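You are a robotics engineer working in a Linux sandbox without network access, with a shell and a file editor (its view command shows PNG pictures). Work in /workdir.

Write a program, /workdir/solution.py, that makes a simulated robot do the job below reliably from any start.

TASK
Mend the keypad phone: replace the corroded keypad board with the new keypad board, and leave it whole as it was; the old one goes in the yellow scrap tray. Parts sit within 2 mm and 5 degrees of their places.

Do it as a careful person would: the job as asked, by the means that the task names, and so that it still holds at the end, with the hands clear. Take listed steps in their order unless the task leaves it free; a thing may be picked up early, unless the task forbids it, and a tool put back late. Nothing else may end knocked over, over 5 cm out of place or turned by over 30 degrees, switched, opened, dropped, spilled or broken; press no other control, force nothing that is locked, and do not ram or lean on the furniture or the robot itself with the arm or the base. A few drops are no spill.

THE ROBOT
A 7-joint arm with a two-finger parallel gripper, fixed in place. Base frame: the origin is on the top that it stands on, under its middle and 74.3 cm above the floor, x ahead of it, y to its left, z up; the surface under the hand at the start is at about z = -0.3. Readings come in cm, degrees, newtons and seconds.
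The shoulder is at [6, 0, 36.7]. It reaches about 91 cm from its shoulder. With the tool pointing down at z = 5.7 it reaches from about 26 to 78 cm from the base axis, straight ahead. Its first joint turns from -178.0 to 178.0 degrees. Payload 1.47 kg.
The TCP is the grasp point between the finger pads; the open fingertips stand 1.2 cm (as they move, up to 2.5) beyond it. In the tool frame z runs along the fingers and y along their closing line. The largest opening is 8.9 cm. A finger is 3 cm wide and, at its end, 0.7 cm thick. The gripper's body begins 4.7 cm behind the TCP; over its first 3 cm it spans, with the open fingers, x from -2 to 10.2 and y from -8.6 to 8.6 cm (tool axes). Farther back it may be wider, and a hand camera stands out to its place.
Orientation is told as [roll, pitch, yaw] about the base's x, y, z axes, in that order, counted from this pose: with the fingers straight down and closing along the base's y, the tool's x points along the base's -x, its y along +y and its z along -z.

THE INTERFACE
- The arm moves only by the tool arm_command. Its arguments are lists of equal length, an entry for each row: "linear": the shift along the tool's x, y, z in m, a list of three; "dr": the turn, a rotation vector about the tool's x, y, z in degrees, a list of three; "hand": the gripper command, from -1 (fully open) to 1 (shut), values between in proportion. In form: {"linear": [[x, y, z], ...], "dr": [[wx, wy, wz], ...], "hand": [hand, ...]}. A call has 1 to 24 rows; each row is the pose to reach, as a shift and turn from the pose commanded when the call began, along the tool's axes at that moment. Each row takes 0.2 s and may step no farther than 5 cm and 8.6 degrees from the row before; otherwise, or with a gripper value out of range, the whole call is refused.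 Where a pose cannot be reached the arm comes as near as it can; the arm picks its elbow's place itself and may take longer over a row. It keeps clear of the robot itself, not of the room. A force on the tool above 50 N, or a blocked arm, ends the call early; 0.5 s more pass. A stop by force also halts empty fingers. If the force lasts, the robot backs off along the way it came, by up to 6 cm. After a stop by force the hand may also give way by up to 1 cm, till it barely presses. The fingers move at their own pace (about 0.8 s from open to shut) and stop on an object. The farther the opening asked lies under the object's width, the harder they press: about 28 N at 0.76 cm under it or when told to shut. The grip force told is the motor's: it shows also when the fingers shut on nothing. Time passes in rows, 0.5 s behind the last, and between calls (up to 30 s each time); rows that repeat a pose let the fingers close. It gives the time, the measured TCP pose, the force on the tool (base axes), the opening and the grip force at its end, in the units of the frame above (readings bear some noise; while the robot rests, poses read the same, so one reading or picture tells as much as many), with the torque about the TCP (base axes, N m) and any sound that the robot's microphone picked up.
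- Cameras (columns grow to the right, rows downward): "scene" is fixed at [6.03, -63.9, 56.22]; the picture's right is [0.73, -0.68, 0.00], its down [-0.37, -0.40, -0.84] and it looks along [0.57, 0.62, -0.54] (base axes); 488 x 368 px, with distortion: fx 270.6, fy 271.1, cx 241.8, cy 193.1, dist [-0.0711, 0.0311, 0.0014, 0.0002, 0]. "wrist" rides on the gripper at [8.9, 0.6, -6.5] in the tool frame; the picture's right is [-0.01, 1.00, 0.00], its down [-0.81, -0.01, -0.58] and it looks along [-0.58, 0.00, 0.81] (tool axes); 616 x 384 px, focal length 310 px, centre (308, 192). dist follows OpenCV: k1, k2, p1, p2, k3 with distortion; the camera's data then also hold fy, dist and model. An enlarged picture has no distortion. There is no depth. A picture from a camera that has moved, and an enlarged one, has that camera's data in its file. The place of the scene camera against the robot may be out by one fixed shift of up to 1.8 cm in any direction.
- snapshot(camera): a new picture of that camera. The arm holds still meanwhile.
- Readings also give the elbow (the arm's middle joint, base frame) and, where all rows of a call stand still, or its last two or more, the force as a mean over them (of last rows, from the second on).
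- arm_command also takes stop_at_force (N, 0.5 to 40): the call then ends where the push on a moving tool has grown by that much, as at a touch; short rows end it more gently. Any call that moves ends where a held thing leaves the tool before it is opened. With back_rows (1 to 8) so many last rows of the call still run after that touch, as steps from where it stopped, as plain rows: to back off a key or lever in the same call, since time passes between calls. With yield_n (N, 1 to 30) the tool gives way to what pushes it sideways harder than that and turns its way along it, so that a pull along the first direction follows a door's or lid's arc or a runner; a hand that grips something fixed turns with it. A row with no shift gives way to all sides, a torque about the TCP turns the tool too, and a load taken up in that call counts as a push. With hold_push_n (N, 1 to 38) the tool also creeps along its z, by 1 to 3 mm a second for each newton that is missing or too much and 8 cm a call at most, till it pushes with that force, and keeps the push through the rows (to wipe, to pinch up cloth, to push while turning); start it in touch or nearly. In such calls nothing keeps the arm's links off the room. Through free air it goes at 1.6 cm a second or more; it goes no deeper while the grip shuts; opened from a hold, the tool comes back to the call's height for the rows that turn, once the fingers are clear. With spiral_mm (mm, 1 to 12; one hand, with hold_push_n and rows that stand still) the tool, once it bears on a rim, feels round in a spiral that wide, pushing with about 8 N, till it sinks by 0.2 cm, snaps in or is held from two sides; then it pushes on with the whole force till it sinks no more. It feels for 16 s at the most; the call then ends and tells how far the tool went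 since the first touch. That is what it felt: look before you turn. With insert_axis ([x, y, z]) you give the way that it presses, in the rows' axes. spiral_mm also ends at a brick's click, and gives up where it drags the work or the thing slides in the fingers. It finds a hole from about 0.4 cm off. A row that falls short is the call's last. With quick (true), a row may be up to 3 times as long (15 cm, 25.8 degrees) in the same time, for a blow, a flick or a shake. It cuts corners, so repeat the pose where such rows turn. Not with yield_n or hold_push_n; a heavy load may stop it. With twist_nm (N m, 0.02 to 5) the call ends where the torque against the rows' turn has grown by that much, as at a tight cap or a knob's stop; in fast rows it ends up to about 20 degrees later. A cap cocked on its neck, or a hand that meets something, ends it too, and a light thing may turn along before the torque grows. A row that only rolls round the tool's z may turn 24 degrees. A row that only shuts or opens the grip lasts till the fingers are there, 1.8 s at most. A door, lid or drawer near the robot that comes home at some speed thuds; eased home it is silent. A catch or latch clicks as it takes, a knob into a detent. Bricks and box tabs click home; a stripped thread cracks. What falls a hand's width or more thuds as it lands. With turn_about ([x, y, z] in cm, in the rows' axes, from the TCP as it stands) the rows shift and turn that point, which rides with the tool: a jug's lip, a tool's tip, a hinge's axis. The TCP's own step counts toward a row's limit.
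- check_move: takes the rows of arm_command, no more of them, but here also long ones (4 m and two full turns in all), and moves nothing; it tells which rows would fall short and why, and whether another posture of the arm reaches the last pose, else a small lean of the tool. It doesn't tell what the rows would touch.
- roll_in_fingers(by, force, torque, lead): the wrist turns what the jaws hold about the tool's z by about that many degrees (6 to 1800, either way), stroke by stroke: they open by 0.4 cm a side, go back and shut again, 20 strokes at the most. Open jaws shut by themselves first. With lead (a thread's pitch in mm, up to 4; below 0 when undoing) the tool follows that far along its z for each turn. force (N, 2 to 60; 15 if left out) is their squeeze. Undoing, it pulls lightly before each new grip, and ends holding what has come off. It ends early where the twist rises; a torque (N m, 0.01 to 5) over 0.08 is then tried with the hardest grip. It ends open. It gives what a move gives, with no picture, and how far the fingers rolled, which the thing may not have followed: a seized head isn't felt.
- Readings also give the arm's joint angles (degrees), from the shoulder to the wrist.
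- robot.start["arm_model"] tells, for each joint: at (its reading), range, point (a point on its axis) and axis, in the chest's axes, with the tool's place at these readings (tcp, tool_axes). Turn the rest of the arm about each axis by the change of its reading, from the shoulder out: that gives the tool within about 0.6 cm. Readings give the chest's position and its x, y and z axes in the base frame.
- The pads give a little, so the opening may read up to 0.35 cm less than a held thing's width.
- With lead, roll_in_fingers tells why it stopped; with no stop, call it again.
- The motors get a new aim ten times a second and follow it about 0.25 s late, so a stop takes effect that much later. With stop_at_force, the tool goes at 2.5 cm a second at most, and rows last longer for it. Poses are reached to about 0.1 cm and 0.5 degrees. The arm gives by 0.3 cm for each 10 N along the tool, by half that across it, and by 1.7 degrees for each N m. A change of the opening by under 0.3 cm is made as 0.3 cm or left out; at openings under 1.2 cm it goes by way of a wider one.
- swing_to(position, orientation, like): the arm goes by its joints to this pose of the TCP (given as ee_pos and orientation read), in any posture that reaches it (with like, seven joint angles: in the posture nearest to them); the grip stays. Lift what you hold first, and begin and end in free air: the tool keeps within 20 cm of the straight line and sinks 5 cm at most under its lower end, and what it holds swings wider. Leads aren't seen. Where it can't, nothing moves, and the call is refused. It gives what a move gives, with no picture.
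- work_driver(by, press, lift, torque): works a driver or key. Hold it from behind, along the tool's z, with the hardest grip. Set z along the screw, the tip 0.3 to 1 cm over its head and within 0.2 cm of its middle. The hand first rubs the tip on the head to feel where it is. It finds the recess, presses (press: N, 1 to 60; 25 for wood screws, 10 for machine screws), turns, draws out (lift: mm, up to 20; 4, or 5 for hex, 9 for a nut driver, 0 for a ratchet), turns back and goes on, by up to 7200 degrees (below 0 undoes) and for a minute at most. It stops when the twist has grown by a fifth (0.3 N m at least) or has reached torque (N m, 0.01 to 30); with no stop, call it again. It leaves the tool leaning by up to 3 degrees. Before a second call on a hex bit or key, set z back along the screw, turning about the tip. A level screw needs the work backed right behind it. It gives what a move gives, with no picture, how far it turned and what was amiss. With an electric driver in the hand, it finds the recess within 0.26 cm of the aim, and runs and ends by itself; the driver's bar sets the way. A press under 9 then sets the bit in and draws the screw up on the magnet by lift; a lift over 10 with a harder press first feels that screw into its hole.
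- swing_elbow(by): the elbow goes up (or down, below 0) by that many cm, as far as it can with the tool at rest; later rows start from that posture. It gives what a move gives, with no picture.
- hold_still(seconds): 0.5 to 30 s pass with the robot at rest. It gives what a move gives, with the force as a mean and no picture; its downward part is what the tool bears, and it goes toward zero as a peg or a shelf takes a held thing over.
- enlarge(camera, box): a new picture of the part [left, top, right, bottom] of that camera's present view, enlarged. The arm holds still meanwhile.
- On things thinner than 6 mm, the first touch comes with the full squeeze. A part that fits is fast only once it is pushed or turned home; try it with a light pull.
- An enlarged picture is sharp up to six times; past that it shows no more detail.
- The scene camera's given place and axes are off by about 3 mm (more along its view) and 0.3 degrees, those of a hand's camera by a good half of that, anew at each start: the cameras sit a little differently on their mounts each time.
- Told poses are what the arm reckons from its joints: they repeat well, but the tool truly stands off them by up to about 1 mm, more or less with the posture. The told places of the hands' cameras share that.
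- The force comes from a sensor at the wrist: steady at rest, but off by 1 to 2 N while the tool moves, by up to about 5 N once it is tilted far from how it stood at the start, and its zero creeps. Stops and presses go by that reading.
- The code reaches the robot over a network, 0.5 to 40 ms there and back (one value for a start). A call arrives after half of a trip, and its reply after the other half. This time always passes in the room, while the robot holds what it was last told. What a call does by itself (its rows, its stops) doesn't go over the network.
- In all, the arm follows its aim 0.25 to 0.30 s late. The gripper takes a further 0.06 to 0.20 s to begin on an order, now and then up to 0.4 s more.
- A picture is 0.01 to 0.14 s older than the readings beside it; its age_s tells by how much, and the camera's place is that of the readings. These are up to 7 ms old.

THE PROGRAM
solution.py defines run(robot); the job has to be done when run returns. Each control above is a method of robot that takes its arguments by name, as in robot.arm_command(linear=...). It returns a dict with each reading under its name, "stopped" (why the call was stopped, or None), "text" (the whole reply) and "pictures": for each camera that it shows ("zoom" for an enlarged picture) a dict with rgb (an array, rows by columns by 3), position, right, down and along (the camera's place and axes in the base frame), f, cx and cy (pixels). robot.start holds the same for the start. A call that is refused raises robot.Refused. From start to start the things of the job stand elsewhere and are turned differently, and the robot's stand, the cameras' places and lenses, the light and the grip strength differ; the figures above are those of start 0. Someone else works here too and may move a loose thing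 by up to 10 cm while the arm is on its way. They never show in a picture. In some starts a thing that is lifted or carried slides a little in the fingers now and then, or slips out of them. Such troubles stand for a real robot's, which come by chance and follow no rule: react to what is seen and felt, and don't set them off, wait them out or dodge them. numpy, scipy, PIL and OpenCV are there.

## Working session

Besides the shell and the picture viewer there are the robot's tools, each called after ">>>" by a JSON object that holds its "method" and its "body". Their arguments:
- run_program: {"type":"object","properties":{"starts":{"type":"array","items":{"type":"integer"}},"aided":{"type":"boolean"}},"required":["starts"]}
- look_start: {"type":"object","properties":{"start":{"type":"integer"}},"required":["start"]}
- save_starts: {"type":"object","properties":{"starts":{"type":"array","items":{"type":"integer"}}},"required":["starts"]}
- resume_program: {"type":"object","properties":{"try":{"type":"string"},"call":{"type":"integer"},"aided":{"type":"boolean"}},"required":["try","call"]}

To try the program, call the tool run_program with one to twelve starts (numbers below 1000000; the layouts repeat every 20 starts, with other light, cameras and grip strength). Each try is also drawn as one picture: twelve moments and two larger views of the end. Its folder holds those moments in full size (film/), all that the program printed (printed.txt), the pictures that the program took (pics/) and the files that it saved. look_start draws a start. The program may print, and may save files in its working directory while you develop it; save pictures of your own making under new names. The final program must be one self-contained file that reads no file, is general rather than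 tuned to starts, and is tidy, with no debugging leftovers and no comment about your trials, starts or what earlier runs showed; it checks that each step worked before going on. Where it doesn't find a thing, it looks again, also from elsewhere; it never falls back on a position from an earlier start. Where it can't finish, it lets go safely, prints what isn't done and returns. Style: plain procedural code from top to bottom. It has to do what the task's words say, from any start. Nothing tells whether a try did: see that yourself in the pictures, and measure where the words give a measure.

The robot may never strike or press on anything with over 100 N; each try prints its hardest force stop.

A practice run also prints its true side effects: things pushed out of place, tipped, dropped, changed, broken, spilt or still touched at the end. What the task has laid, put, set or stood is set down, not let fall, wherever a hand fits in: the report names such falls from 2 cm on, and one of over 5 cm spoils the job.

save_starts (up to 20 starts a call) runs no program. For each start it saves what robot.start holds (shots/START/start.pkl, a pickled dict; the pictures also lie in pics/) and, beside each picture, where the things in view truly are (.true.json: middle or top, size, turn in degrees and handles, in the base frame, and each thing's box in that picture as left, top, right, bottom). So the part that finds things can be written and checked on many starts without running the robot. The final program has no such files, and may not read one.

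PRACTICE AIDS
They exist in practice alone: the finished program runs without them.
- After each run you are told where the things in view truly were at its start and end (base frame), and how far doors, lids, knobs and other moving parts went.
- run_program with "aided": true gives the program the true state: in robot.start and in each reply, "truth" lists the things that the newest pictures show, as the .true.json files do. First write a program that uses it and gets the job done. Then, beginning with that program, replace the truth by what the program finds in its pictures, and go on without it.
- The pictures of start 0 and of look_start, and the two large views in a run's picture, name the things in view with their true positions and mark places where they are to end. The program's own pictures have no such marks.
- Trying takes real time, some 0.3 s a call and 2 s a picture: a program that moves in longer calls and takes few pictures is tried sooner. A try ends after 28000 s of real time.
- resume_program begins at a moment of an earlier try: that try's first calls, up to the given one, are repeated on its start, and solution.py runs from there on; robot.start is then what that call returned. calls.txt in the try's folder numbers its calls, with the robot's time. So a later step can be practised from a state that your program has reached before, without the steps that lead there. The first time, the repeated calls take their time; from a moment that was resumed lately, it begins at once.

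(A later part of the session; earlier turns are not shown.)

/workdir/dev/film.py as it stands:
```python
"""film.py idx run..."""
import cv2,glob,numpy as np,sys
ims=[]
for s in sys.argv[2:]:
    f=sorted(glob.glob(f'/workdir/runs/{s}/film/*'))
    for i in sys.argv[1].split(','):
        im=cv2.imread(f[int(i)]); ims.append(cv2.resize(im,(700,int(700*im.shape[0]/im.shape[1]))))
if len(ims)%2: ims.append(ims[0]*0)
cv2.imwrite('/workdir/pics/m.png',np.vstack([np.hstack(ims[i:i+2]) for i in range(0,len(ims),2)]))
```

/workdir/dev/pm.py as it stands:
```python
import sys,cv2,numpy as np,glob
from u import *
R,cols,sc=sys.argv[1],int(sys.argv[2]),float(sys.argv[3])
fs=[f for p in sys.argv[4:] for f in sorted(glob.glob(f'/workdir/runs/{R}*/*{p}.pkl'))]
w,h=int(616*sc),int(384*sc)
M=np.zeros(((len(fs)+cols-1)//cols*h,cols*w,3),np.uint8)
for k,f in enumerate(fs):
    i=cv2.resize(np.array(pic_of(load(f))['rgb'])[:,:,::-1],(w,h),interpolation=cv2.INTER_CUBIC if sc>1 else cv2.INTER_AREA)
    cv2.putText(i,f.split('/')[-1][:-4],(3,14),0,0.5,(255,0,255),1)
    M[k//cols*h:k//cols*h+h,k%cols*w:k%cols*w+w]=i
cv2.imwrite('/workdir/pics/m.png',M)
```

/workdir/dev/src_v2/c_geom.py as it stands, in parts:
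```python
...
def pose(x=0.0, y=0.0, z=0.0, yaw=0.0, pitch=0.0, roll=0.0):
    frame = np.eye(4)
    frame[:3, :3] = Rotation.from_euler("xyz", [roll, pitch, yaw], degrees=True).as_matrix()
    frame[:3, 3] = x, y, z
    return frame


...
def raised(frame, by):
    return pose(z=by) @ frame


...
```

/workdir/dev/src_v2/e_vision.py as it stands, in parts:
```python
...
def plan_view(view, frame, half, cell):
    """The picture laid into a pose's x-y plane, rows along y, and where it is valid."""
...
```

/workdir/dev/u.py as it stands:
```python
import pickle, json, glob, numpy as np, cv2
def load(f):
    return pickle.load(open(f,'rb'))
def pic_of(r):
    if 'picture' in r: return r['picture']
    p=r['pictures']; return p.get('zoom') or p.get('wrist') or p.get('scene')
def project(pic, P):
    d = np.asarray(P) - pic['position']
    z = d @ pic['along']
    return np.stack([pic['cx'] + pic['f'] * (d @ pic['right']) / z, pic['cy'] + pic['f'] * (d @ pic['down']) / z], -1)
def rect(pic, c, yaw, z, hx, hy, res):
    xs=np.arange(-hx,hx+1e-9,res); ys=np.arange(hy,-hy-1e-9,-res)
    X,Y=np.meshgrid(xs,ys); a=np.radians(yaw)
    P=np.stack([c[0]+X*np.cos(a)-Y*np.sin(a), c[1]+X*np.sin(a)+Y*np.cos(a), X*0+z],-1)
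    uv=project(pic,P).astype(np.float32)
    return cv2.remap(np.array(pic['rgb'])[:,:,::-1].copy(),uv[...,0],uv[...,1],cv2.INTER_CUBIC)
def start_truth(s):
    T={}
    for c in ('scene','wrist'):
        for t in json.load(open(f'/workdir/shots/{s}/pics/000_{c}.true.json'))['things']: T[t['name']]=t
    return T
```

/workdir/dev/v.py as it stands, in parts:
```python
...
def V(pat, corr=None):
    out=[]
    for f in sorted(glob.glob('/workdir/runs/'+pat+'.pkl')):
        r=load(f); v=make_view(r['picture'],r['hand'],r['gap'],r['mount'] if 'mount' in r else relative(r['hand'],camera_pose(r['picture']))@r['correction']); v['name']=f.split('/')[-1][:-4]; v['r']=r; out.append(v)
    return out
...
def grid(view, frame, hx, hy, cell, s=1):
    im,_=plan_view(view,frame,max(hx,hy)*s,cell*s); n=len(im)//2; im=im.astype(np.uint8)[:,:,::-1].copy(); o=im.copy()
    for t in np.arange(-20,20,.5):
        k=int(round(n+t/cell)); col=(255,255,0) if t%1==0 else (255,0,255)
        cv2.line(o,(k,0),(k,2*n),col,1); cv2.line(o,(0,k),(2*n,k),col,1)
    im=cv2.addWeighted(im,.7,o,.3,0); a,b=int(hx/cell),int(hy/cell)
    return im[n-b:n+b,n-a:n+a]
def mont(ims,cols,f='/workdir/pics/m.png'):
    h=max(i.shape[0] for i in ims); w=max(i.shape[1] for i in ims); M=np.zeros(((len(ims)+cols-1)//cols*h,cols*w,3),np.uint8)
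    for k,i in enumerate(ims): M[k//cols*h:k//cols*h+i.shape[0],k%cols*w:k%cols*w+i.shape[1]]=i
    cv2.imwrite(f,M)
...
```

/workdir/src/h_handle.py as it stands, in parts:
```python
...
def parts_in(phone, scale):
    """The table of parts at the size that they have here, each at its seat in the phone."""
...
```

>>> {"method": "run_program", "body": {"starts": [0,2,4,16], "aided": true}}

```text
start 0: the program ran to its end; ended at 1778 s after 1230 calls; force stops 0; side effects: none; picture: runs/048_start0/film.png
truly, at the start (base frame, cm): new keypad board middle [64.6, 26.2, 1.1], turned -6.0 degrees; rubber keymat middle [48.1, 23.6, 2.5], turned -6.0 degrees; red front shell middle [45.3, 23.8, 2.2], turned -6.0 degrees; yellow scrap tray top [52.1, 10.1, 0.1], turned 15.0 degrees; spare parts mat middle [26.5, 26.6, 0.2], turned -6.0 degrees; keypad phone leaflet middle [47.9, 49.7, 13.8], turned -6.0 degrees
truly, at the end (base frame, cm): new keypad board middle [64.6, 26.2, 1.1], turned -6.0 degrees; oblong earpiece middle [40.7, 24.3, 2.3], turned -5.0 degrees; small display middle [30.6, 18.9, 0.3], turned -11.0 degrees; white dome sheet middle [30.6, 23.8, 0.9], turned -9.0 degrees; rubber keymat middle [22.9, 25.1, 1.1], turned -9.0 degrees; red front shell middle [28.0, 31.7, 1.3], turned -10.0 degrees; corroded keypad board middle [45.3, 23.8, 2.3], turned -5.0 degrees; yellow scrap tray top [52.1, 10.1, 0.1], turned 15.0 degrees; spare parts mat middle [26.8, 24.6, 0.2], turned -10.0 degrees; yellow scrap tray middle [52.1, 10.1, 0.8], turned 15.0 degrees; keypad phone leaflet middle [47.9, 49.7, 13.8], turned -6.0 degrees; circuit board mat middle [65.0, 29.5, 0.3], turned -6.0 degrees
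Stopped: the display could not be put in its place. Not done: take the phone apart, scrap the old board, rebuild it on the new board, close the shell.

start 2: the program ran to its end; ended at 5342 s after 3718 calls; force stops 2, the hardest at 57 N; side effects: none; picture: runs/048_start2/film.png
truly, at the start (base frame, cm): new keypad board middle [31.5, -3.5, 1.1], turned -141.0 degrees; rubber keymat middle [42.3, 10.9, 2.7], turned -138.0 degrees; red front shell middle [44.5, 12.9, 2.3], turned -138.0 degrees; yellow scrap tray top [22.1, 6.6, 0.0], turned -116.0 degrees; keypad phone leaflet middle [62.1, -6.6, 12.8], turned -139.0 degrees; circuit board mat middle [33.8, -6.4, 0.2], turned -141.0 degrees
truly, at the end (base frame, cm): new keypad board middle [31.5, -3.5, 1.1], turned -141.0 degrees; oblong earpiece middle [53.0, 25.6, 0.3], turned -138.0 degrees; white dome sheet middle [55.4, 23.6, 0.8], turned -138.0 degrees; rubber keymat middle [61.4, 27.9, 1.0], turned -140.0 degrees; red front shell middle [63.8, 19.1, 1.2], turned -140.0 degrees; corroded keypad board middle [44.4, 12.9, 2.4], turned -138.0 degrees; yellow scrap tray top [22.1, 6.6, 0.0], turned -116.0 degrees; spare parts mat middle [58.8, 25.2, 0.2], turned -140.0 degrees; small parts mat middle [73.9, 37.7, 0.2], turned -138.0 degrees; keypad phone leaflet middle [62.1, -6.6, 12.8], turned -139.0 degrees; yellow scrap tray middle [22.1, 6.6, 0.8], turned -116.0 degrees; circuit board mat middle [33.8, -6.4, 0.2], turned -141.0 degrees
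Stopped: the earpiece could not be put in its place. Not done: take the phone apart, scrap the old board, rebuild it on the new board, close the shell.

start 4: the program ran to its end; ended at 1415 s after 989 calls; force stops 1, the hardest at 50 N; side effects: none; picture: runs/048_start4/film.png
truly, at the start (base frame, cm): new keypad board middle [68.7, 28.7, 0.9], turned -1.0 degrees; rubber keymat middle [48.3, 24.7, 2.4], turned -1.0 degrees; red front shell middle [45.6, 24.7, 2.1], turned -1.0 degrees; yellow scrap tray top [60.2, 16.4, 0.0], turned 10.0 degrees; yellow scrap tray middle [60.2, 16.4, 0.6], turned 10.0 degrees
truly, at the end (base frame, cm): new keypad board middle [68.7, 28.7, 0.9], turned -1.0 degrees; oblong earpiece middle [30.4, 21.1, 0.2], turned 178.0 degrees; small display middle [23.9, 17.8, 0.9], turned -1.0 degrees; white dome sheet middle [30.1, 25.4, 0.8], turned 7.0 degrees; rubber keymat middle [23.1, 25.7, 1.0], turned -1.0 degrees; red front shell middle [26.8, 34.0, 1.2], turned -1.0 degrees; corroded keypad board middle [53.0, 20.8, 1.6], turned 9.0 degrees; yellow scrap tray top [60.2, 16.4, 0.0], turned 10.0 degrees; yellow scrap tray middle [60.2, 16.4, 0.7], turned 10.0 degrees; circuit board mat middle [68.8, 32.4, 0.2], turned -1.0 degrees
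Stopped: the old board was not found. Not done: scrap the old board, rebuild it on the new board, close the shell.

start 16: the program ran to its end; ended at 1276 s after 973 calls; force stops 0; side effects: none; picture: runs/048_start16/film.png
truly, at the start (base frame, cm): new keypad board middle [72.5, -22.7, 0.8], turned -40.0 degrees; rubber keymat middle [60.1, -14.1, 2.2], turned -44.0 degrees; red front shell middle [58.2, -12.3, 1.9], turned -44.0 degrees; yellow scrap tray top [61.2, -33.5, -0.2], turned -42.0 degrees
truly, at the end (base frame, cm): new keypad board middle [72.5, -22.7, 0.8], turned -40.0 degrees; oblong earpiece middle [44.9, -4.2, 0.1], turned -45.0 degrees; small display middle [38.0, -1.9, 0.8], turned -44.0 degrees; white dome sheet middle [47.3, -0.5, 0.7], turned -42.0 degrees; rubber keymat middle [42.4, 3.9, 0.9], turned -42.0 degrees; red front shell middle [49.9, 7.2, 1.1], turned -42.0 degrees; corroded keypad board middle [59.4, -23.8, -0.4], turned -36.0 degrees; yellow scrap tray top [62.5, -34.3, -0.2], turned -34.0 degrees; yellow scrap tray middle [62.5, -34.3, 0.5], turned -34.0 degrees; circuit board mat middle [74.8, -20.0, 0.0], turned -40.0 degrees
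Stopped: the old board was not found. Not done: scrap the old board, rebuild it on the new board, close the shell.
```

```bash
cd /workdir; sed -i "s/('binds','b'))/('binds','b'),('HARNESS','DROP'),('DRAG','DRAG'),('ROLL','ROLL'))/" dev/S; dev/S 048
```

```text
048_start0 fron>1 keym>1 UNSEEN dome>2 DROP BLK BLK BLK BLK DRAG SOUGHT BLK BLK BLK BLK DRAG SOUGHT BLK BLK BLK BLK DRAG SOUGHT BLK BLK BLK BLK DRAG SOUGHT BLK BLK BLK BLK DRAG SOUGHT BLK BLK BLK BLK | Stopped: the display could not be put in its
048_start2 DROP SOUGHT fron>2 keym>2 dome>2 DROP BLK BLK BLK BLK DRAG SOUGHT BLK BLK BLK BLK DRAG SOUGHT BLK BLK BLK BLK DRAG SOUGHT BLK BLK BLK BLK DRAG SOUGHT BLK BLK BLK BLK DRAG SOUGHT BLK BLK disp>29 DROP SOUGHT DRAG SOUGHT BLK BLK BLK BLK BLK DRAG SOUGHT BLK BLK SOUGHT BLK BLK DRAG SOUGHT BLK BLK BLK BLK DRAG BLK BLK BLK BLK BLK DRAG SOUGHT BLK ROLL ROLL ROLL | Stopped: the earpiece could not be put in it
048_start4 REACH fron>1 keym>1 dome>5 DROP SLIP REACH disp>3 DROP REACH REACH REACH SOUGHT ROLL ROLL earp>6 DROP | Stopped: the old board was not found. Not do
048_start16 REACH fron>1 keym>1 dome>3 DROP disp>2 DROP SOUGHT BLK BLK earp>4 DROP BLK BLK DRAG BLK BLK BLK DRAG | Stopped: the old board was not found. Not do
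```

```bash
cd /workdir; bash dev/L 048_start0 | awk '/HARNESS/{f=1} f' | grep -v measure | head -40 | cut -c1-150; cd dev; python film.py 11 048_start0 048_start2 048_start4 048_start16; ls -la --time-style=full-iso ../runs/048_start{0,2,4,16}/log.txt | cut -c30-
```

```text
[347|64] HARNESS DROP ('display', 'rest') .62
[358|67] LOCATE display [.389 .854 .089 -.885 . .] .81 True .3
[358|67] TRUE small display [30.7, 21.3, .3] [4.2, 3.4, .3] -7.0 0 [.2, .5]
[367|70] TRANSFER display rest 1 [7.483 2.381 -.718 -1.028 . .] False
[372|70] BLOCKED [30.56, 21.25, 3.18] [.0, .0, -6.3] F [.1, -.1, 1.0] gap 4.2 grip .0 ['stopped in row 7: the force on the tool changed by']
[382|73] LOCATE display [.003 -.015 .03 .052 -. .] .78 True .3
[382|73] TRUE small display [30.7, 21.3, .3] [4.2, 3.4, .3] -7.0 0 [.2, .5]
[382|73] TRANSFER display rest 2 [7.486 2.366 -.703 -.977 . .] False
[387|73] BLOCKED [30.59, 21.18, 3.17] [.0, .0, -6.3] F [.0, .0, 1.2] gap 4.2 grip .3 ['stopped in row 7: the force on the tool changed by']
[397|76] LOCATE display [-.012 .002 .054 -.053 -. -.] .76 True .3
[397|76] TRUE small display [30.7, 21.3, .3] [4.2, 3.4, .3] -7.0 0 [.2, .5]
[397|76] TRANSFER display rest 3 [7.474 2.369 -.676 -1.03 . -.] False
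[402|76] BLOCKED [31.75, 21.13, 3.18] [.0, .0, -6.3] F [.1, .3, 1.3] gap 4.2 grip .2 ['stopped in row 8: the force on the tool changed by']
[413|79] LOCATE display [.026 -.005 -.004 .014 . .] .81 True .3
[413|79] TRUE small display [30.7, 21.3, .3] [4.2, 3.4, .3] -7.0 0 [.2, .5]
[413|79] TRANSFER display rest 4 [7.5 2.363 -.678 -1.016 . .] False
[418|79] BLOCKED [29.44, 21.34, 3.2] [.0, .0, -6.3] F [.1, .0, .9] gap 4.2 grip .0 ['stopped in row 8: the force on the tool changed by']
[429|82] LOCATE display [-.019 .004 .001 -.008 -. -.] .83 True .3
[429|82] TRUE small display [30.7, 21.3, .3] [4.2, 3.4, .3] -7.0 0 [.2, .5]
[429|82] TRANSFER display rest 5 [7.481 2.367 -.677 -1.024 . .] False
[429|82] DRAG display [30.593 21.213 .443 -95.4 . .]
[434|82] dragged [30.27, 17.74, 3.48] [-.1, -10.9, -95.4] F [-.1, 1.0, 2.3] gap .38 grip .1 []
[445|85] LOCATE display [-.093 .992 .04 -.93 . -.] .29 True .3
[445|85] TRUE small display [30.6, 20.7, .3] [4.2, 3.4, .3] -8.0 0 [.2, .5]
[450|86] candidate True .3 .98 [31.005 20.533 1.108 -8.469 . .]
[455|88] triangulated True .3 [30.534 20.688 .063 -7.6 -.344 -.526] .88
[465|91] SOUGHT display [30.52 20.667 .097 -7.617 . .] .77 True .3
[465|91] TRUE small display [30.6, 20.7, .3] [4.2, 3.4, .3] -8.0 0 [.2, .5]
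[465|91] TRANSFER display rest 6 [7.459 1.817 -.675 -2.217 . .] False
[472|91] BLOCKED [30.58, 20.72, 3.17] [-.1, .1, -7.7] F [.1, .2, 1.7] gap 4.2 grip .1 ['stopped in row 9: the force on the tool changed by']
[482|94] LOCATE display [-.02 .009 .034 .014 . -.] .72 True .3
[482|94] TRUE small display [30.6, 20.7, .3] [4.2, 3.4, .3] -8.0 0 [.2, .5]
[482|94] TRANSFER display rest 7 [7.44 1.827 -.659 -2.203 . -.] False
[488|94] BLOCKED [30.51, 20.69, 3.17] [-.1, .1, -7.7] F [.1, -.1, 1.1] gap 4.23 grip .3 ['stopped in row 7: the force on the tool changed by']
[498|97] LOCATE display [-.015 .012 .037 .065 . -.] .71 True .3
[498|97] TRUE small display [30.6, 20.7, .3] [4.2, 3.4, .3] -8.0 0 [.2, .5]
[498|97] TRANSFER display rest 8 [7.426 1.84 -.64 -2.138 . -.] False
[504|97] BLOCKED [31.56, 20.56, 3.17] [-.1, .1, -7.7] F [.0, -.3, 1.7] gap 4.23 grip .3 ['stopped in row 9: the force on the tool changed by']
[515|100] LOCATE display [.03 -.022 -.03 -.069 -. .] .77 True .3
[515|100] TRUE small display [30.6, 20.7, .3] [4.2, 3.4, .3] -8.0 0 [.2, .5]
27 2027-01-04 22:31:53.454708865 +0000 ../runs/048_start0/log.txt
63 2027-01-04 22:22:37.481736802 +0000 ../runs/048_start16/log.txt
73 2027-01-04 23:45:01.417945329 +0000 ../runs/048_start2/log.txt
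08 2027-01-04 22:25:50.305744935 +0000 ../runs/048_start4/log.txt
```

View /workdir/pics/m.png

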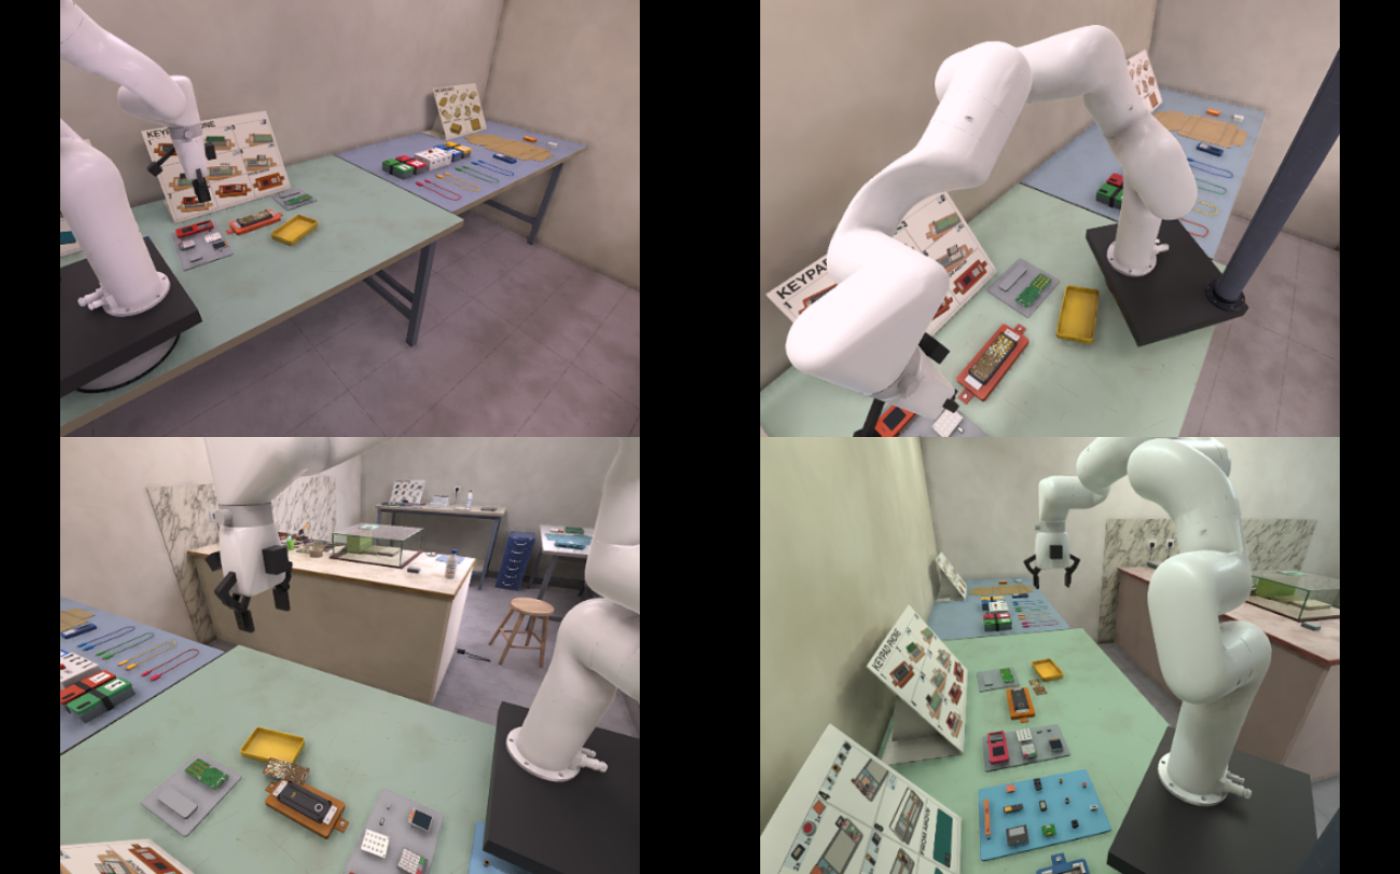

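```bash
cd /workdir; for r in 4 16; do echo == $r; bash dev/L 048_start$r | awk '/HARNESS DROP ..old/{f=1} f' | grep -v 'measure\|TRUE new\|TRANSFER' | head -44 | cut -c1-130; done; bash dev/L 048_start4 REACH | cut -c1-200; bash dev/L 048_start16 REACH | cut -c1-200
```

```text
== 4
[931|181] HARNESS DROP ('old board', 'rest') .51
[943|184] LOCATE old board [-.155 .359 .057 6.514 -. -.] .3 True .3
[943|184] TRUE corroded keypad board [53.0, 20.8, 1.6] [9.9, 3.8, .4] 9.0 12 [.9, 2.2]
[957|188] recognise 570 7
[962|189] recognise 570 9
[967|190] recognise 570 6
[972|191] recognise 570 5
[977|192] recognise 570 5
[982|193] recognise 570 7
[987|194] recognise 570 4
== 16
[723|167] HARNESS DROP ('old board', 'rest') .51
[735|170] LOCATE old board [-.694 .035 -.42 .938 -. .] .54 True .3
[735|170] TRUE charging board [26.7, 18.5, .7] [2.1, 2.6, .3] -44.0 0 [.5, .9]
[735|170] TRUE corroded keypad board [59.6, -23.1, -.4] [10.0, 3.9, .5] -44.0 0 [-.6, -.1]
[749|173] lean .25
[758|174] top 1.761
[762|174] BLOCKED [60.7, -24.24, 3.85] [.4, 6.2, 135.6] F [1.4, .3, 2.4] gap 4.16 grip .0 ['stopped in row 3: the force on the too
[774|177] LOCATE old board [-.113 .805 -.036 6.459 -. .] .66 True .3
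[774|177] TRUE charging board [26.7, 18.5, .7] [2.1, 2.6, .3] -44.0 0 [.5, .9]
[774|177] TRUE corroded keypad board [60.1, -22.4, -.4] [10.0, 3.9, .5] -38.0 0 [-.6, -.1]
[795|183] LOCATE old board [.035 -.001 -.01 -.032 . -.] .75 True .3
[795|183] TRUE charging board [26.7, 18.5, .7] [2.1, 2.6, .3] -44.0 0 [.5, .9]
[795|183] TRUE corroded keypad board [60.1, -22.4, -.4] [10.0, 3.9, .5] -38.0 0 [-.6, -.1]
[807|186] LOCATE old board [-.025 -.014 -.012 -.004 . .] .77 True .3
[807|186] TRUE charging board [26.7, 18.5, .7] [2.1, 2.6, .3] -44.0 0 [.5, .9]
[807|186] TRUE corroded keypad board [60.1, -22.4, -.4] [10.0, 3.9, .5] -38.0 0 [-.6, -.1]
[812|186] BLOCKED [58.37, -20.32, 2.98] [-.6, .8, 142.6] F [.4, -.5, 2.5] gap 4.61 grip .1 ['stopped in row 5: the force on the to
[823|189] LOCATE old board [.02 .015 .008 .014 . -.] .74 True .3
[823|189] TRUE charging board [26.7, 18.5, .7] [2.1, 2.6, .3] -44.0 0 [.5, .9]
[823|189] TRUE corroded keypad board [60.1, -22.4, -.4] [10.0, 3.9, .5] -38.0 0 [-.6, -.1]
[823|189] DRAG old board [60.151 -22.429 -.266 -116.733 . .]
[828|189] dragged [58.57, -25.56, 2.36] [.7, -10.6, -116.5] F [1.6, .0, 1.7] gap .32 grip .1 []
[839|192] LOCATE old board [-.03 .087 -. 1.188 -. -.] .7 True .3
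[839|192] TRUE charging board [26.7, 18.5, .7] [2.1, 2.6, .3] -44.0 0 [.5, .9]
[839|192] TRUE corroded keypad board [59.1, -24.4, -.4] [10.0, 3.9, .5] -36.0 0 [-.6, -.1]
[840|192] lean 1
[848|193] top .031
[852|193] BLOCKED [59.64, -24.78, 3.73] [-.3, 21.2, 143.4] F [2.6, .4, 1.3] gap 4.22 grip .1 ['stopped in row 5: the force on the 
[863|196] LOCATE old board [.007 .019 .005 .2 -. .] .73 True .3
[863|196] TRUE charging board [26.7, 18.5, .7] [2.1, 2.6, .3] -44.0 0 [.5, .9]
[863|196] TRUE corroded keypad board [59.1, -24.4, -.4] [10.0, 3.9, .5] -36.0 0 [-.6, -.1]
[872|196] BLOCKED [59.15, -24.42, 1.78] [.0, .0, 143.6] F [1.0, -.3, .7] gap 4.51 grip .1 ['stopped in row 10: the force on the to
[882|199] LOCATE old board [.013 -.005 .003 -.039 . .] .72 True .3
[882|199] TRUE charging board [26.7, 18.5, .7] [2.1, 2.6, .3] -44.0 0 [.5, .9]
[882|199] TRUE corroded keypad board [59.1, -24.4, -.4] [10.0, 3.9, .5] -36.0 0 [-.6, -.1]
[894|202] LOCATE old board [-.015 .007 .021 .035 -. -.] .75 True .3
[894|202] TRUE charging board [26.7, 18.5, .7] [2.1, 2.6, .3] -44.0 0 [.5, .9]
[894|202] TRUE corroded keypad board [59.1, -24.4, -.4] [10.0, 3.9, .5] -36.0 0 [-.6, -.1]
[899|202] BLOCKED [57.01, -22.84, 1.79] [.0, .0, 143.6] F [1.1, -.4, .3] gap 4.51 grip .1 ['stopped in row 10: the force on the to
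[910|205] LOCATE old board [.001 -.005 .003 -.088 . .] .73 True .3
[910|205] TRUE charging board [26.7, 18.5, .7] [2.1, 2.6, .3] -44.0 0 [.5, .9]
[910|205] TRUE corroded keypad board [59.1, -24.4, -.4] [10.0, 3.9, .5] -36.0 0 [-.6, -.1]
[910|205] DRAG old board [59.175 -24.423 -.25 87.696 . .]
[915|205] dragged [59.22, -21.14, 2.26] [.1, -10.7, 87.5] F [.4, -3.8, .2] gap .35 grip .0 []
[68|20] REACH [72.36, 28.39, 6.19] [-.1, .0, -1.1] F [.3, .3, .2] gap 3.15 grip .1 ['out of reach, approached as far as the arm can: ro']
[557|93] REACH [23.79, 17.87, 3.21] [.2, -.3, -.9] F [.4, 1.3, .3] gap 3.25 grip 18.1 ['out of reach, approached as far as the arm can: ro']
[676|123] REACH [39.01, 21.42, 6.27] [-.3, .1, 151.7] F [.4, 1.5, .6] gap 8.88 grip .2 ['out of reach, approached as far as the arm can: ro']
[679|124] REACH [39.0, 21.57, 6.33] [-.5, .1, 151.3] F [.1, 1.1, .6] gap 8.88 grip .1 ['out of reach, approached as far as the arm can: ro']
[682|125] REACH [38.96, 21.54, 6.35] [-1.1, .1, 151.0] F [.1, 1.2, .7] gap 8.88 grip .0 ['out of reach, approached as far as the arm can: ro']
[156|52] REACH [73.45, -25.69, 6.02] [.0, .0, -39.9] F [.4, -.2, .0] gap 3.17 grip .1 ['out of reach, approached as far as the arm can: ro']
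```

```bash
cd /workdir/dev; cat > t19.py <<'EOF'
from v import *
for d in sorted(glob.glob('/workdir/runs/0[34]*_start*')):
    fs=sorted(glob.glob(d+'/[0-9]*.pkl'))
    if len(fs)<30: continue
    first={}; out={}
    for f in fs[:30:3]+fs[30::15]+fs[-1:]:
        for k,t in (load(f).get('truth') or {}).items():
            if k in('spare parts mat','yellow scrap tray','circuit board mat','small parts mat') or 'leaflet' in k:
                c=np.array(t.get('centre',t.get('top'))[:2]); first.setdefault(k,c)
                if np.linalg.norm(c-first[k])>.35 and k not in out: out[k]=(f.split('/')[-1],(c-first[k]).round(1))
    if out: print(d.split('/')[-1],out)
EOF
python t19.py 2>&1 | tail
```

```text
048_start0 {'spare parts mat': ('091_display_insp.pkl', array([ 0. , -0.4]))}
048_start16 {'spare parts mat': ('121_earpiece_seek.pkl', array([0.2, 0.3])), 'yellow scrap tray': ('181_board_insp.pkl', array([1. , 0.7]))}
048_start2 {'spare parts mat': ('1006_earpiece_insp.pkl', array([-0.5,  0.5]))}
```

```bash
cd /workdir; bash dev/L 048_start16 | tail -22 | grep -v 'TRUE [nc]h*[ea]\|measure' | cut -c1-140; cd dev; ls ../runs/048_start4/1[78]*.pkl | sed 's/.*\///' | tr '\n' ' '; python pm.py 048_start4 2 1.2 '178_*' '188_*' '190_*' '183_*'
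```

```text
[899|202] BLOCKED [57.01, -22.84, 1.79] [.0, .0, 143.6] F [1.1, -.4, .3] gap 4.51 grip .1 ['stopped in row 10: the force on the tool changed
[910|205] LOCATE old board [.001 -.005 .003 -.088 . .] .73 True .3
[910|205] TRUE corroded keypad board [59.1, -24.4, -.4] [10.0, 3.9, .5] -36.0 0 [-.6, -.1]
[910|205] TRANSFER old board rest 10 [-7.642 5.5 -.383 5.492 . -.] False
[910|205] DRAG old board [59.175 -24.423 -.25 87.696 . .]
[915|205] dragged [59.22, -21.14, 2.26] [.1, -10.7, 87.5] F [.4, -3.8, .2] gap .35 grip .0 []
[926|208] LOCATE old board [-.527 .479 -.072 -7.17 -. .] .25 True .3
[926|208] TRUE corroded keypad board [59.4, -23.8, -.4] [10.0, 3.9, .5] -36.0 0 [-.6, -.1]
[941|212] recognise 689 6
[946|213] recognise 689 7
[951|214] recognise 689 8
[956|215] recognise 689 6
[961|216] recognise 689 6
[966|217] recognise 689 5
[971|218] recognise 689 7
170_earpiece_insp.pkl 171_earpiece_pick.pkl 172_earpiece_put.pkl 173_earpiece_insp.pkl 174_earpiece_insp.pkl 175_earpiece_insp.pkl 176_earpiece_insp.pkl 177_earpiece_insp.pkl 178_board_insp.pkl 179_board_insp.pkl 180_board_insp.pkl 181_board_pick.pkl 182_board_insp.pkl 183_board_insp.pkl 184_board_insp.pkl 185_board_insp.pkl 186_board_insp.pkl 187_board_insp.pkl 188_board_seek.pkl 189_board_seek.pkl 
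```

View /workdir/pics/m.png

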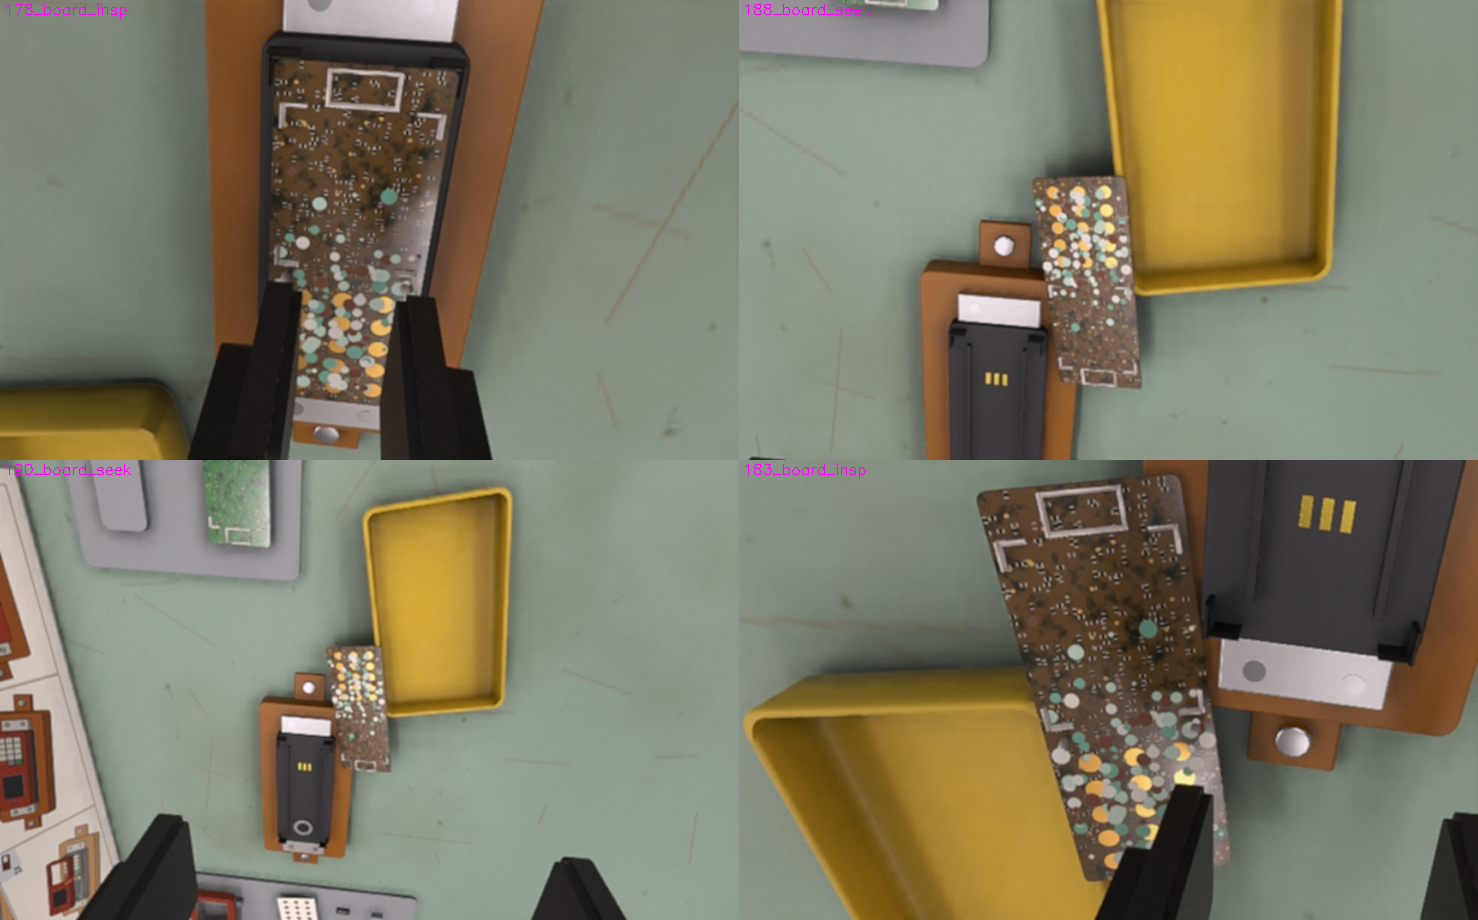

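```bash
cd /workdir/dev; cat > t20.py <<'EOF'
import v as M
from v import *
import pickle,time
S=pickle.load(open(sorted(glob.glob('/workdir/runs/048_start4/state_old_board_rest*'))[0],'rb'))
parts=parts_in(S['phone'],S['scale']); b=parts['old board']; b['portrait']=V('048_start4/178_*')[0]
def feats(rgb,valid,k=1):
    g=cv2.resize(rgb.mean(2),None,fx=k,fy=k,interpolation=cv2.INTER_CUBIC).clip(0,255).astype(np.uint8)
    sp,d=cv2.SIFT_create(contrastThreshold=0.02).detectAndCompute(g,cv2.resize(valid.astype(np.uint8),None,fx=k,fy=k))
    return (np.array([s.pt for s in sp])+.5)/k-.5,d
for cell in (.03,.05,.07):
  im,valid=plan_view(b['portrait'],b['at']@pose(z=.1),6,cell); px,d=feats(im,valid); pts=(px-len(im)//2)*cell; on=np.all(np.abs(pts)<b['size'][:2]/2-.1,1); pts,d=pts[on],d[on]
  out=[]
  for v in V('048_start4/18[3489]_*')+V('048_start4/19[0-4]_*'):
    q,m=feats(v['rgb'],v['free'])
    g=[a for a,c in cv2.BFMatcher().knnMatch(d,m,2) if a.distance<.8*c.distance]
    A=pts[[a.queryIdx for a in g]]; B=q[[a.trainIdx for a in g]]
    g2=cv2.BFMatcher(crossCheck=True).match(d,m); A2=pts[[a.queryIdx for a in g2]]; B2=q[[a.trainIdx for a in g2]]
    out.append(f"{len(g)}:{cv2.findHomography(B,A,cv2.RANSAC,.1)[1].sum()}/{cv2.findHomography(A,B,cv2.RANSAC,2)[1].sum()}|{len(g2)}:{cv2.estimateAffine2D(B2,A2,ransacReprojThreshold=.2,maxIters=20000)[1].sum()}")
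  print(cell,len(pts),*out)
EOF
python t20.py
```

```text
0.03 575 18:6/6|200:15 31:9/10|215:18 31:7/8|168:9 26:7/7|164:11 13:5/5|169:9 26:7/10|166:9 23:6/1|158:8 10:1/5|157:9 17:5/7|167:10
0.05 264 10:4/4|140:11 15:5/5|132:9 12:6/6|114:11 11:5/5|115:10 7:4/4|110:10 14:5/6|123:11 14:4/2|117:8 6:4/4|114:8 9:4/4|100:8Traceback (most recent call last):
  File "/workdir/dev/t20.py", line 18, in <module>
    out.append(f"{len(g)}:{cv2.findHomography(B,A,cv2.RANSAC,.1)[1].sum()}/{cv2.findHomography(A,B,cv2.RANSAC,2)[1].sum()}|{len(g2)}:{cv2.estimateAffine2D(B2,A2,ransacReprojThreshold=.2,maxIters=20000)[1].sum()}")
                           ~~~~~~~~~~~~~~~~~~^^^^^^^^^^^^^^^^^^^
cv2.error: OpenCV(4.12.0) /io/opencv/modules/calib3d/src/fundam.cpp:390: error: (-28:Unknown error code -28) The input arrays should have at least 4 corresponding point sets to calculate Homography in function 'findHomography'
```

```bash
cd /workdir/dev; sed -i 's/pose(z=.1)/pose(z=.1,roll=180)/' t20.py; python t20.py; cd ..; bash dev/L 048_start2 | awk '/HARNESS DROP ..earp/{f=1} f' | grep 'TRUE obl\|DRAG\|SOUGHT\|STOPPED\|ROLL' | uniq -f1 | head -40 | cut -c1-130;  bash dev/L 048_start2 'passed its' | cut -c1-150
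```

```text
0.03 563 116:96/96|260:104 104:91/88|277:87 84:59/62|190:59 70:50/50|193:58 51:32/32|184:38 64:41/42|192:67 50:33/33|177:35 28:19/20|166:23 46:27/27|171:31
0.05 268 58:50/49|146:49 52:46/46|165:49 58:48/48|133:56 55:44/44|132:54 34:25/25|126:36 51:38/38|142:58 36:27/28|124:35 24:13/15|121:22 33:22/22|114:27
0.07 183 30:26/26|115:34 38:37/36|120:47 50:45/47|116:60 46:42/42|114:54 36:31/32|114:40 44:41/41|118:59 35:32/33|101:41 21:17/17|101:23 29:24/24|104:36
[1403|356] TRUE oblong earpiece [51.9, 22.4, .1] [.7, 1.5, .4] 65.0 148 [-.4, .6]
[1741|485] SOUGHT earpiece [52.023 22.458 -.174 -114.209 29.348 13.857] .64 False .4
[1741|485] TRUE oblong earpiece [51.9, 22.4, .1] [.7, 1.5, .4] 65.0 148 [-.4, .6]
[1741|485] DRAG earpiece [51.87 22.334 .139 -140.925 . .]
[1747|485] STOPPED [50.45, 21.25, 2.85] [.2, -6.8, -139.9] F [.0, -1.0, .2] gap .33 grip .0 ['stopped in row 6: the force on the t
[1756|488] TRUE oblong earpiece [51.9, 22.4, .1] [.7, 1.5, .4] 60.0 148 [-.4, .5]
[1985|577] SOUGHT earpiece [47.941 15.853 1.495 -137.962 -8.759 1.54] .64 False .7
[1985|577] TRUE oblong earpiece [51.9, 22.4, .1] [.7, 1.5, .4] 60.0 148 [-.4, .5]
[2085|592] DRAG earpiece [47.962 15.934 2.216 52.394 . .]
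[2102|595] TRUE oblong earpiece [51.9, 22.4, .1] [.7, 1.5, .4] 60.0 148 [-.4, .5]
[2501|748] SOUGHT earpiece [51.841 22.165 -.781 -126.848 -2.938 6.148] .59 False .7
[2501|748] TRUE oblong earpiece [51.9, 22.4, .1] [.7, 1.5, .4] 60.0 148 [-.4, .5]
[2521|751] TRUE oblong earpiece [51.9, 22.4, .1] [.7, 1.5, .4] 59.0 148 [-.4, .5]
[2537|754] TRUE oblong earpiece [51.9, 22.4, .1] [.7, 1.5, .4] 59.0 147 [-.4, .5]
[2820|864] SOUGHT earpiece [51.843 22.171 -.763 -127.409 -1.66 6.472] .61 False .7
[2820|864] TRUE oblong earpiece [51.9, 22.4, .1] [.7, 1.5, .4] 59.0 147 [-.4, .5]
[2851|870] DRAG earpiece [51.81 22.218 -.069 -138.551 . .]
[2857|870] STOPPED [50.54, 21.14, 2.79] [.1, -6.6, -138.0] F [1.5, -.8, -.4] gap .21 grip .2 ['stopped in row 6: the force on the 
[2866|873] TRUE oblong earpiece [51.8, 22.4, .0] [.7, 1.5, .4] -132.0 90 [-.4, .3]
[3025|936] SOUGHT earpiece [48.303 17.259 1.484 -138.344 9.714 .187] .66 False .7
[3025|936] TRUE oblong earpiece [51.8, 22.4, .0] [.7, 1.5, .4] -132.0 90 [-.4, .3]
[3103|948] DRAG earpiece [48.215 17.172 2.245 -140.564 . .]
[3109|948] STOPPED [45.43, 14.96, 5.66] [.2, -10.8, -140.5] F [1.0, -1.0, -.3] gap .39 grip .0 ['stopped in row 4: the held thing 
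[3119|951] TRUE oblong earpiece [51.8, 22.4, .0] [.7, 1.5, .4] -132.0 90 [-.4, .3]
[3217|969] DRAG earpiece [47.98 15.934 2.246 49.31 . .]
[3234|972] TRUE oblong earpiece [51.8, 22.4, .0] [.7, 1.5, .4] -132.0 90 [-.4, .3]
[3540|1090] SOUGHT earpiece [51.813 22.304 -.559 -131.986 -. .] .64 False .7
[3540|1090] TRUE oblong earpiece [51.8, 22.4, .0] [.7, 1.5, .4] -132.0 90 [-.4, .3]
[3568|1094] TRUE oblong earpiece [51.8, 22.3, .7] [.7, 1.5, .4] -136.0 90 [.4, 1.1]
[3590|1098] TRUE oblong earpiece [47.0, 13.1, 2.6] [.7, 1.5, .4] -40.0 90 [2.3, 3.0]
[3590|1098] ROLL
[3611|1099] TRUE oblong earpiece [46.9, 13.1, 3.7] [.7, 1.5, .4] -140.0 90 [3.3, 4.0]
[3629|1103] TRUE oblong earpiece [46.8, 13.4, 2.5] [.7, 1.5, .4] -49.0 180 [2.3, 2.6]
[3629|1103] ROLL
[3646|1104] TRUE oblong earpiece [46.9, 13.4, 3.5] [.7, 1.5, .4] -48.0 179 [3.3, 3.7]
[3664|1108] TRUE oblong earpiece [47.0, 13.2, 2.6] [.7, 1.5, .4] 141.0 90 [2.3, 3.0]
[3664|1108] ROLL
[3679|1109] TRUE oblong earpiece [47.0, 13.2, 3.6] [.7, 1.5, .4] 42.0 90 [3.3, 4.0]
[3697|1113] TRUE oblong earpiece [46.8, 13.3, 2.5] [.7, 1.5, .4] 131.0 0 [2.3, 2.6]
[3707|1114] TRUE oblong earpiece [46.8, 13.3, 3.6] [.7, 1.5, .4] 131.0 0 [3.4, 3.8]
[1747|485] STOPPED [50.45, 21.25, 2.85] [.2, -6.8, -139.9] F [.0, -1.0, .2] gap .33 grip .0 ['stopped in row 6: the force on the tool passed its']
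[2857|870] STOPPED [50.54, 21.14, 2.79] [.1, -6.6, -138.0] F [1.5, -.8, -.4] gap .21 grip .2 ['stopped in row 6: the force on the tool passed its']
```

```bash
cd /workdir; bash dev/L 048_start4 '^.(5[0-9]|6[0-9]|70)[0-9]\|' | grep 'miss\|hover\|REACH\|HARN\|LOCATE\|SOUGHT' | cut -c1-150; sed -n '676,677p' runs/048_start4/calls.txt | cut -c1-400; python - <<'EOF'
import pickle
s=pickle.load(open('/workdir/shots/4/start.pkl','rb')); m=s['arm_model']; print([j['range'] for j in m['joints']] if 'joints' in m else m)
EOF
cd dev; cat > t21.py <<'EOF'
from v import *
import pickle
S=pickle.load(open(sorted(glob.glob('/workdir/runs/048_start4/state_old_board_rest*'))[0],'rb'))
v=V('048_start4/190_*')[0]; s=S['scale']; print(s)
mont([grid(v,raised(S['phone'],-.5*s),12,5.5,.02,s)],1)
EOF
python t21.py
```

```text
[510|83] miss [-.029 .034 .006 .185 .148 .126] [72.9, 43.4, -31.2, 123.2, -153.4, -28.9, 27.3]
[529|88] LOCATE display [.937 .141 .173 4.173 -1.623 -6.647] .33 True .3
[546|91] miss [.004 .001 .015 .223 -. .1] [49.9, 28.9, -15.1, 141.6, -144.2, -12.6, -1.9]
[556|93] hover [.011 -.008 .367 .064 -.3 .2] [51.2, 27.0, -15.9, 144.5, -141.7, -11.5, .2]
[557|93] REACH [23.79, 17.87, 3.21] [.2, -.3, -.9] F [.4, 1.3, .3] gap 3.25 grip 18.1 ['out of reach, approached as far as the arm can: ro']
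[569|96] LOCATE display [-.019 .002 .024 -.072 . -.] .82 True .3
[578|99] LOCATE earpiece [-.12 -.04 .105 .246 . -.] .72 True .3
[590|99] miss [.02 .004 -.005 .07 -.1 .114] [59.3, 43.1, -29.7, 110.9, -147.2, -24.4, 9.7]
[603|102] LOCATE earpiece [.215 -.073 .041 -2.758 -. -.] .77 True .3
[613|102] miss [. .016 .019 .127 -. -.175] [61.6, 44.6, -32.7, 110.2, -144.6, -26.0, 10.5]
[621|103] HARNESS DROP ('earpiece', 'rest') .7
[632|106] LOCATE earpiece [.514 .4 .019 -8.044 . -.] .01 True .3
[676|123] REACH [39.01, 21.42, 6.27] [-.3, .1, 151.7] F [.4, 1.5, .6] gap 8.88 grip .2 ['out of reach, approached as far as the arm can: ro']
[679|124] REACH [39.0, 21.57, 6.33] [-.5, .1, 151.3] F [.1, 1.1, .6] gap 8.88 grip .1 ['out of reach, approached as far as the arm can: ro']
[682|125] REACH [38.96, 21.54, 6.35] [-1.1, .1, 151.0] F [.1, 1.2, .7] gap 8.88 grip .0 ['out of reach, approached as far as the arm can: ro']
676 913.3 s arm_command
677 914.4 s hold_still
{'at': [-98.31, -53.71, 70.01, 128.42, 49.99, 81.13, 129.7], 'range': [[-175.0, 175.0], [-116.0, 118.0], [-175.0, 175.0], [-3.0, 181.0], [-175.0, 175.0], [-95.0, 178.0], [-175.0, 175.0]], 'point': [[6.0, 0.0, 0.0], [6.0, 0.0, 0.0], [9.41, 23.37, 17.34], [14.14, 21.61, 18.79], [40.88, -1.16, 18.51], [40.88, -1.16, 18.51], [45.76, -7.02, 8.83]], 'axis': [[0.0, 0.0, 1.0], [0.9895, -0.1446, 0.0], [0.1165, 0.7976, 0.5918], [0.4186, 0.5009, -0.7575], [0.6333, -0.7589, -0.1519], [0.7677, 0.6408, -0.0007], [0.001, -0.0023, -1.0]], 'slides': [False, False, False, False, False, False, False], 'tcp': [45.77, -7.05, -6.15], 'tool_axes': [[-1.0, -0.0026, -0.0009], [-0.0026, 1.0, -0.0023], [0.001, -0.0023, -1.0]]}
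0.9552021945910572
```

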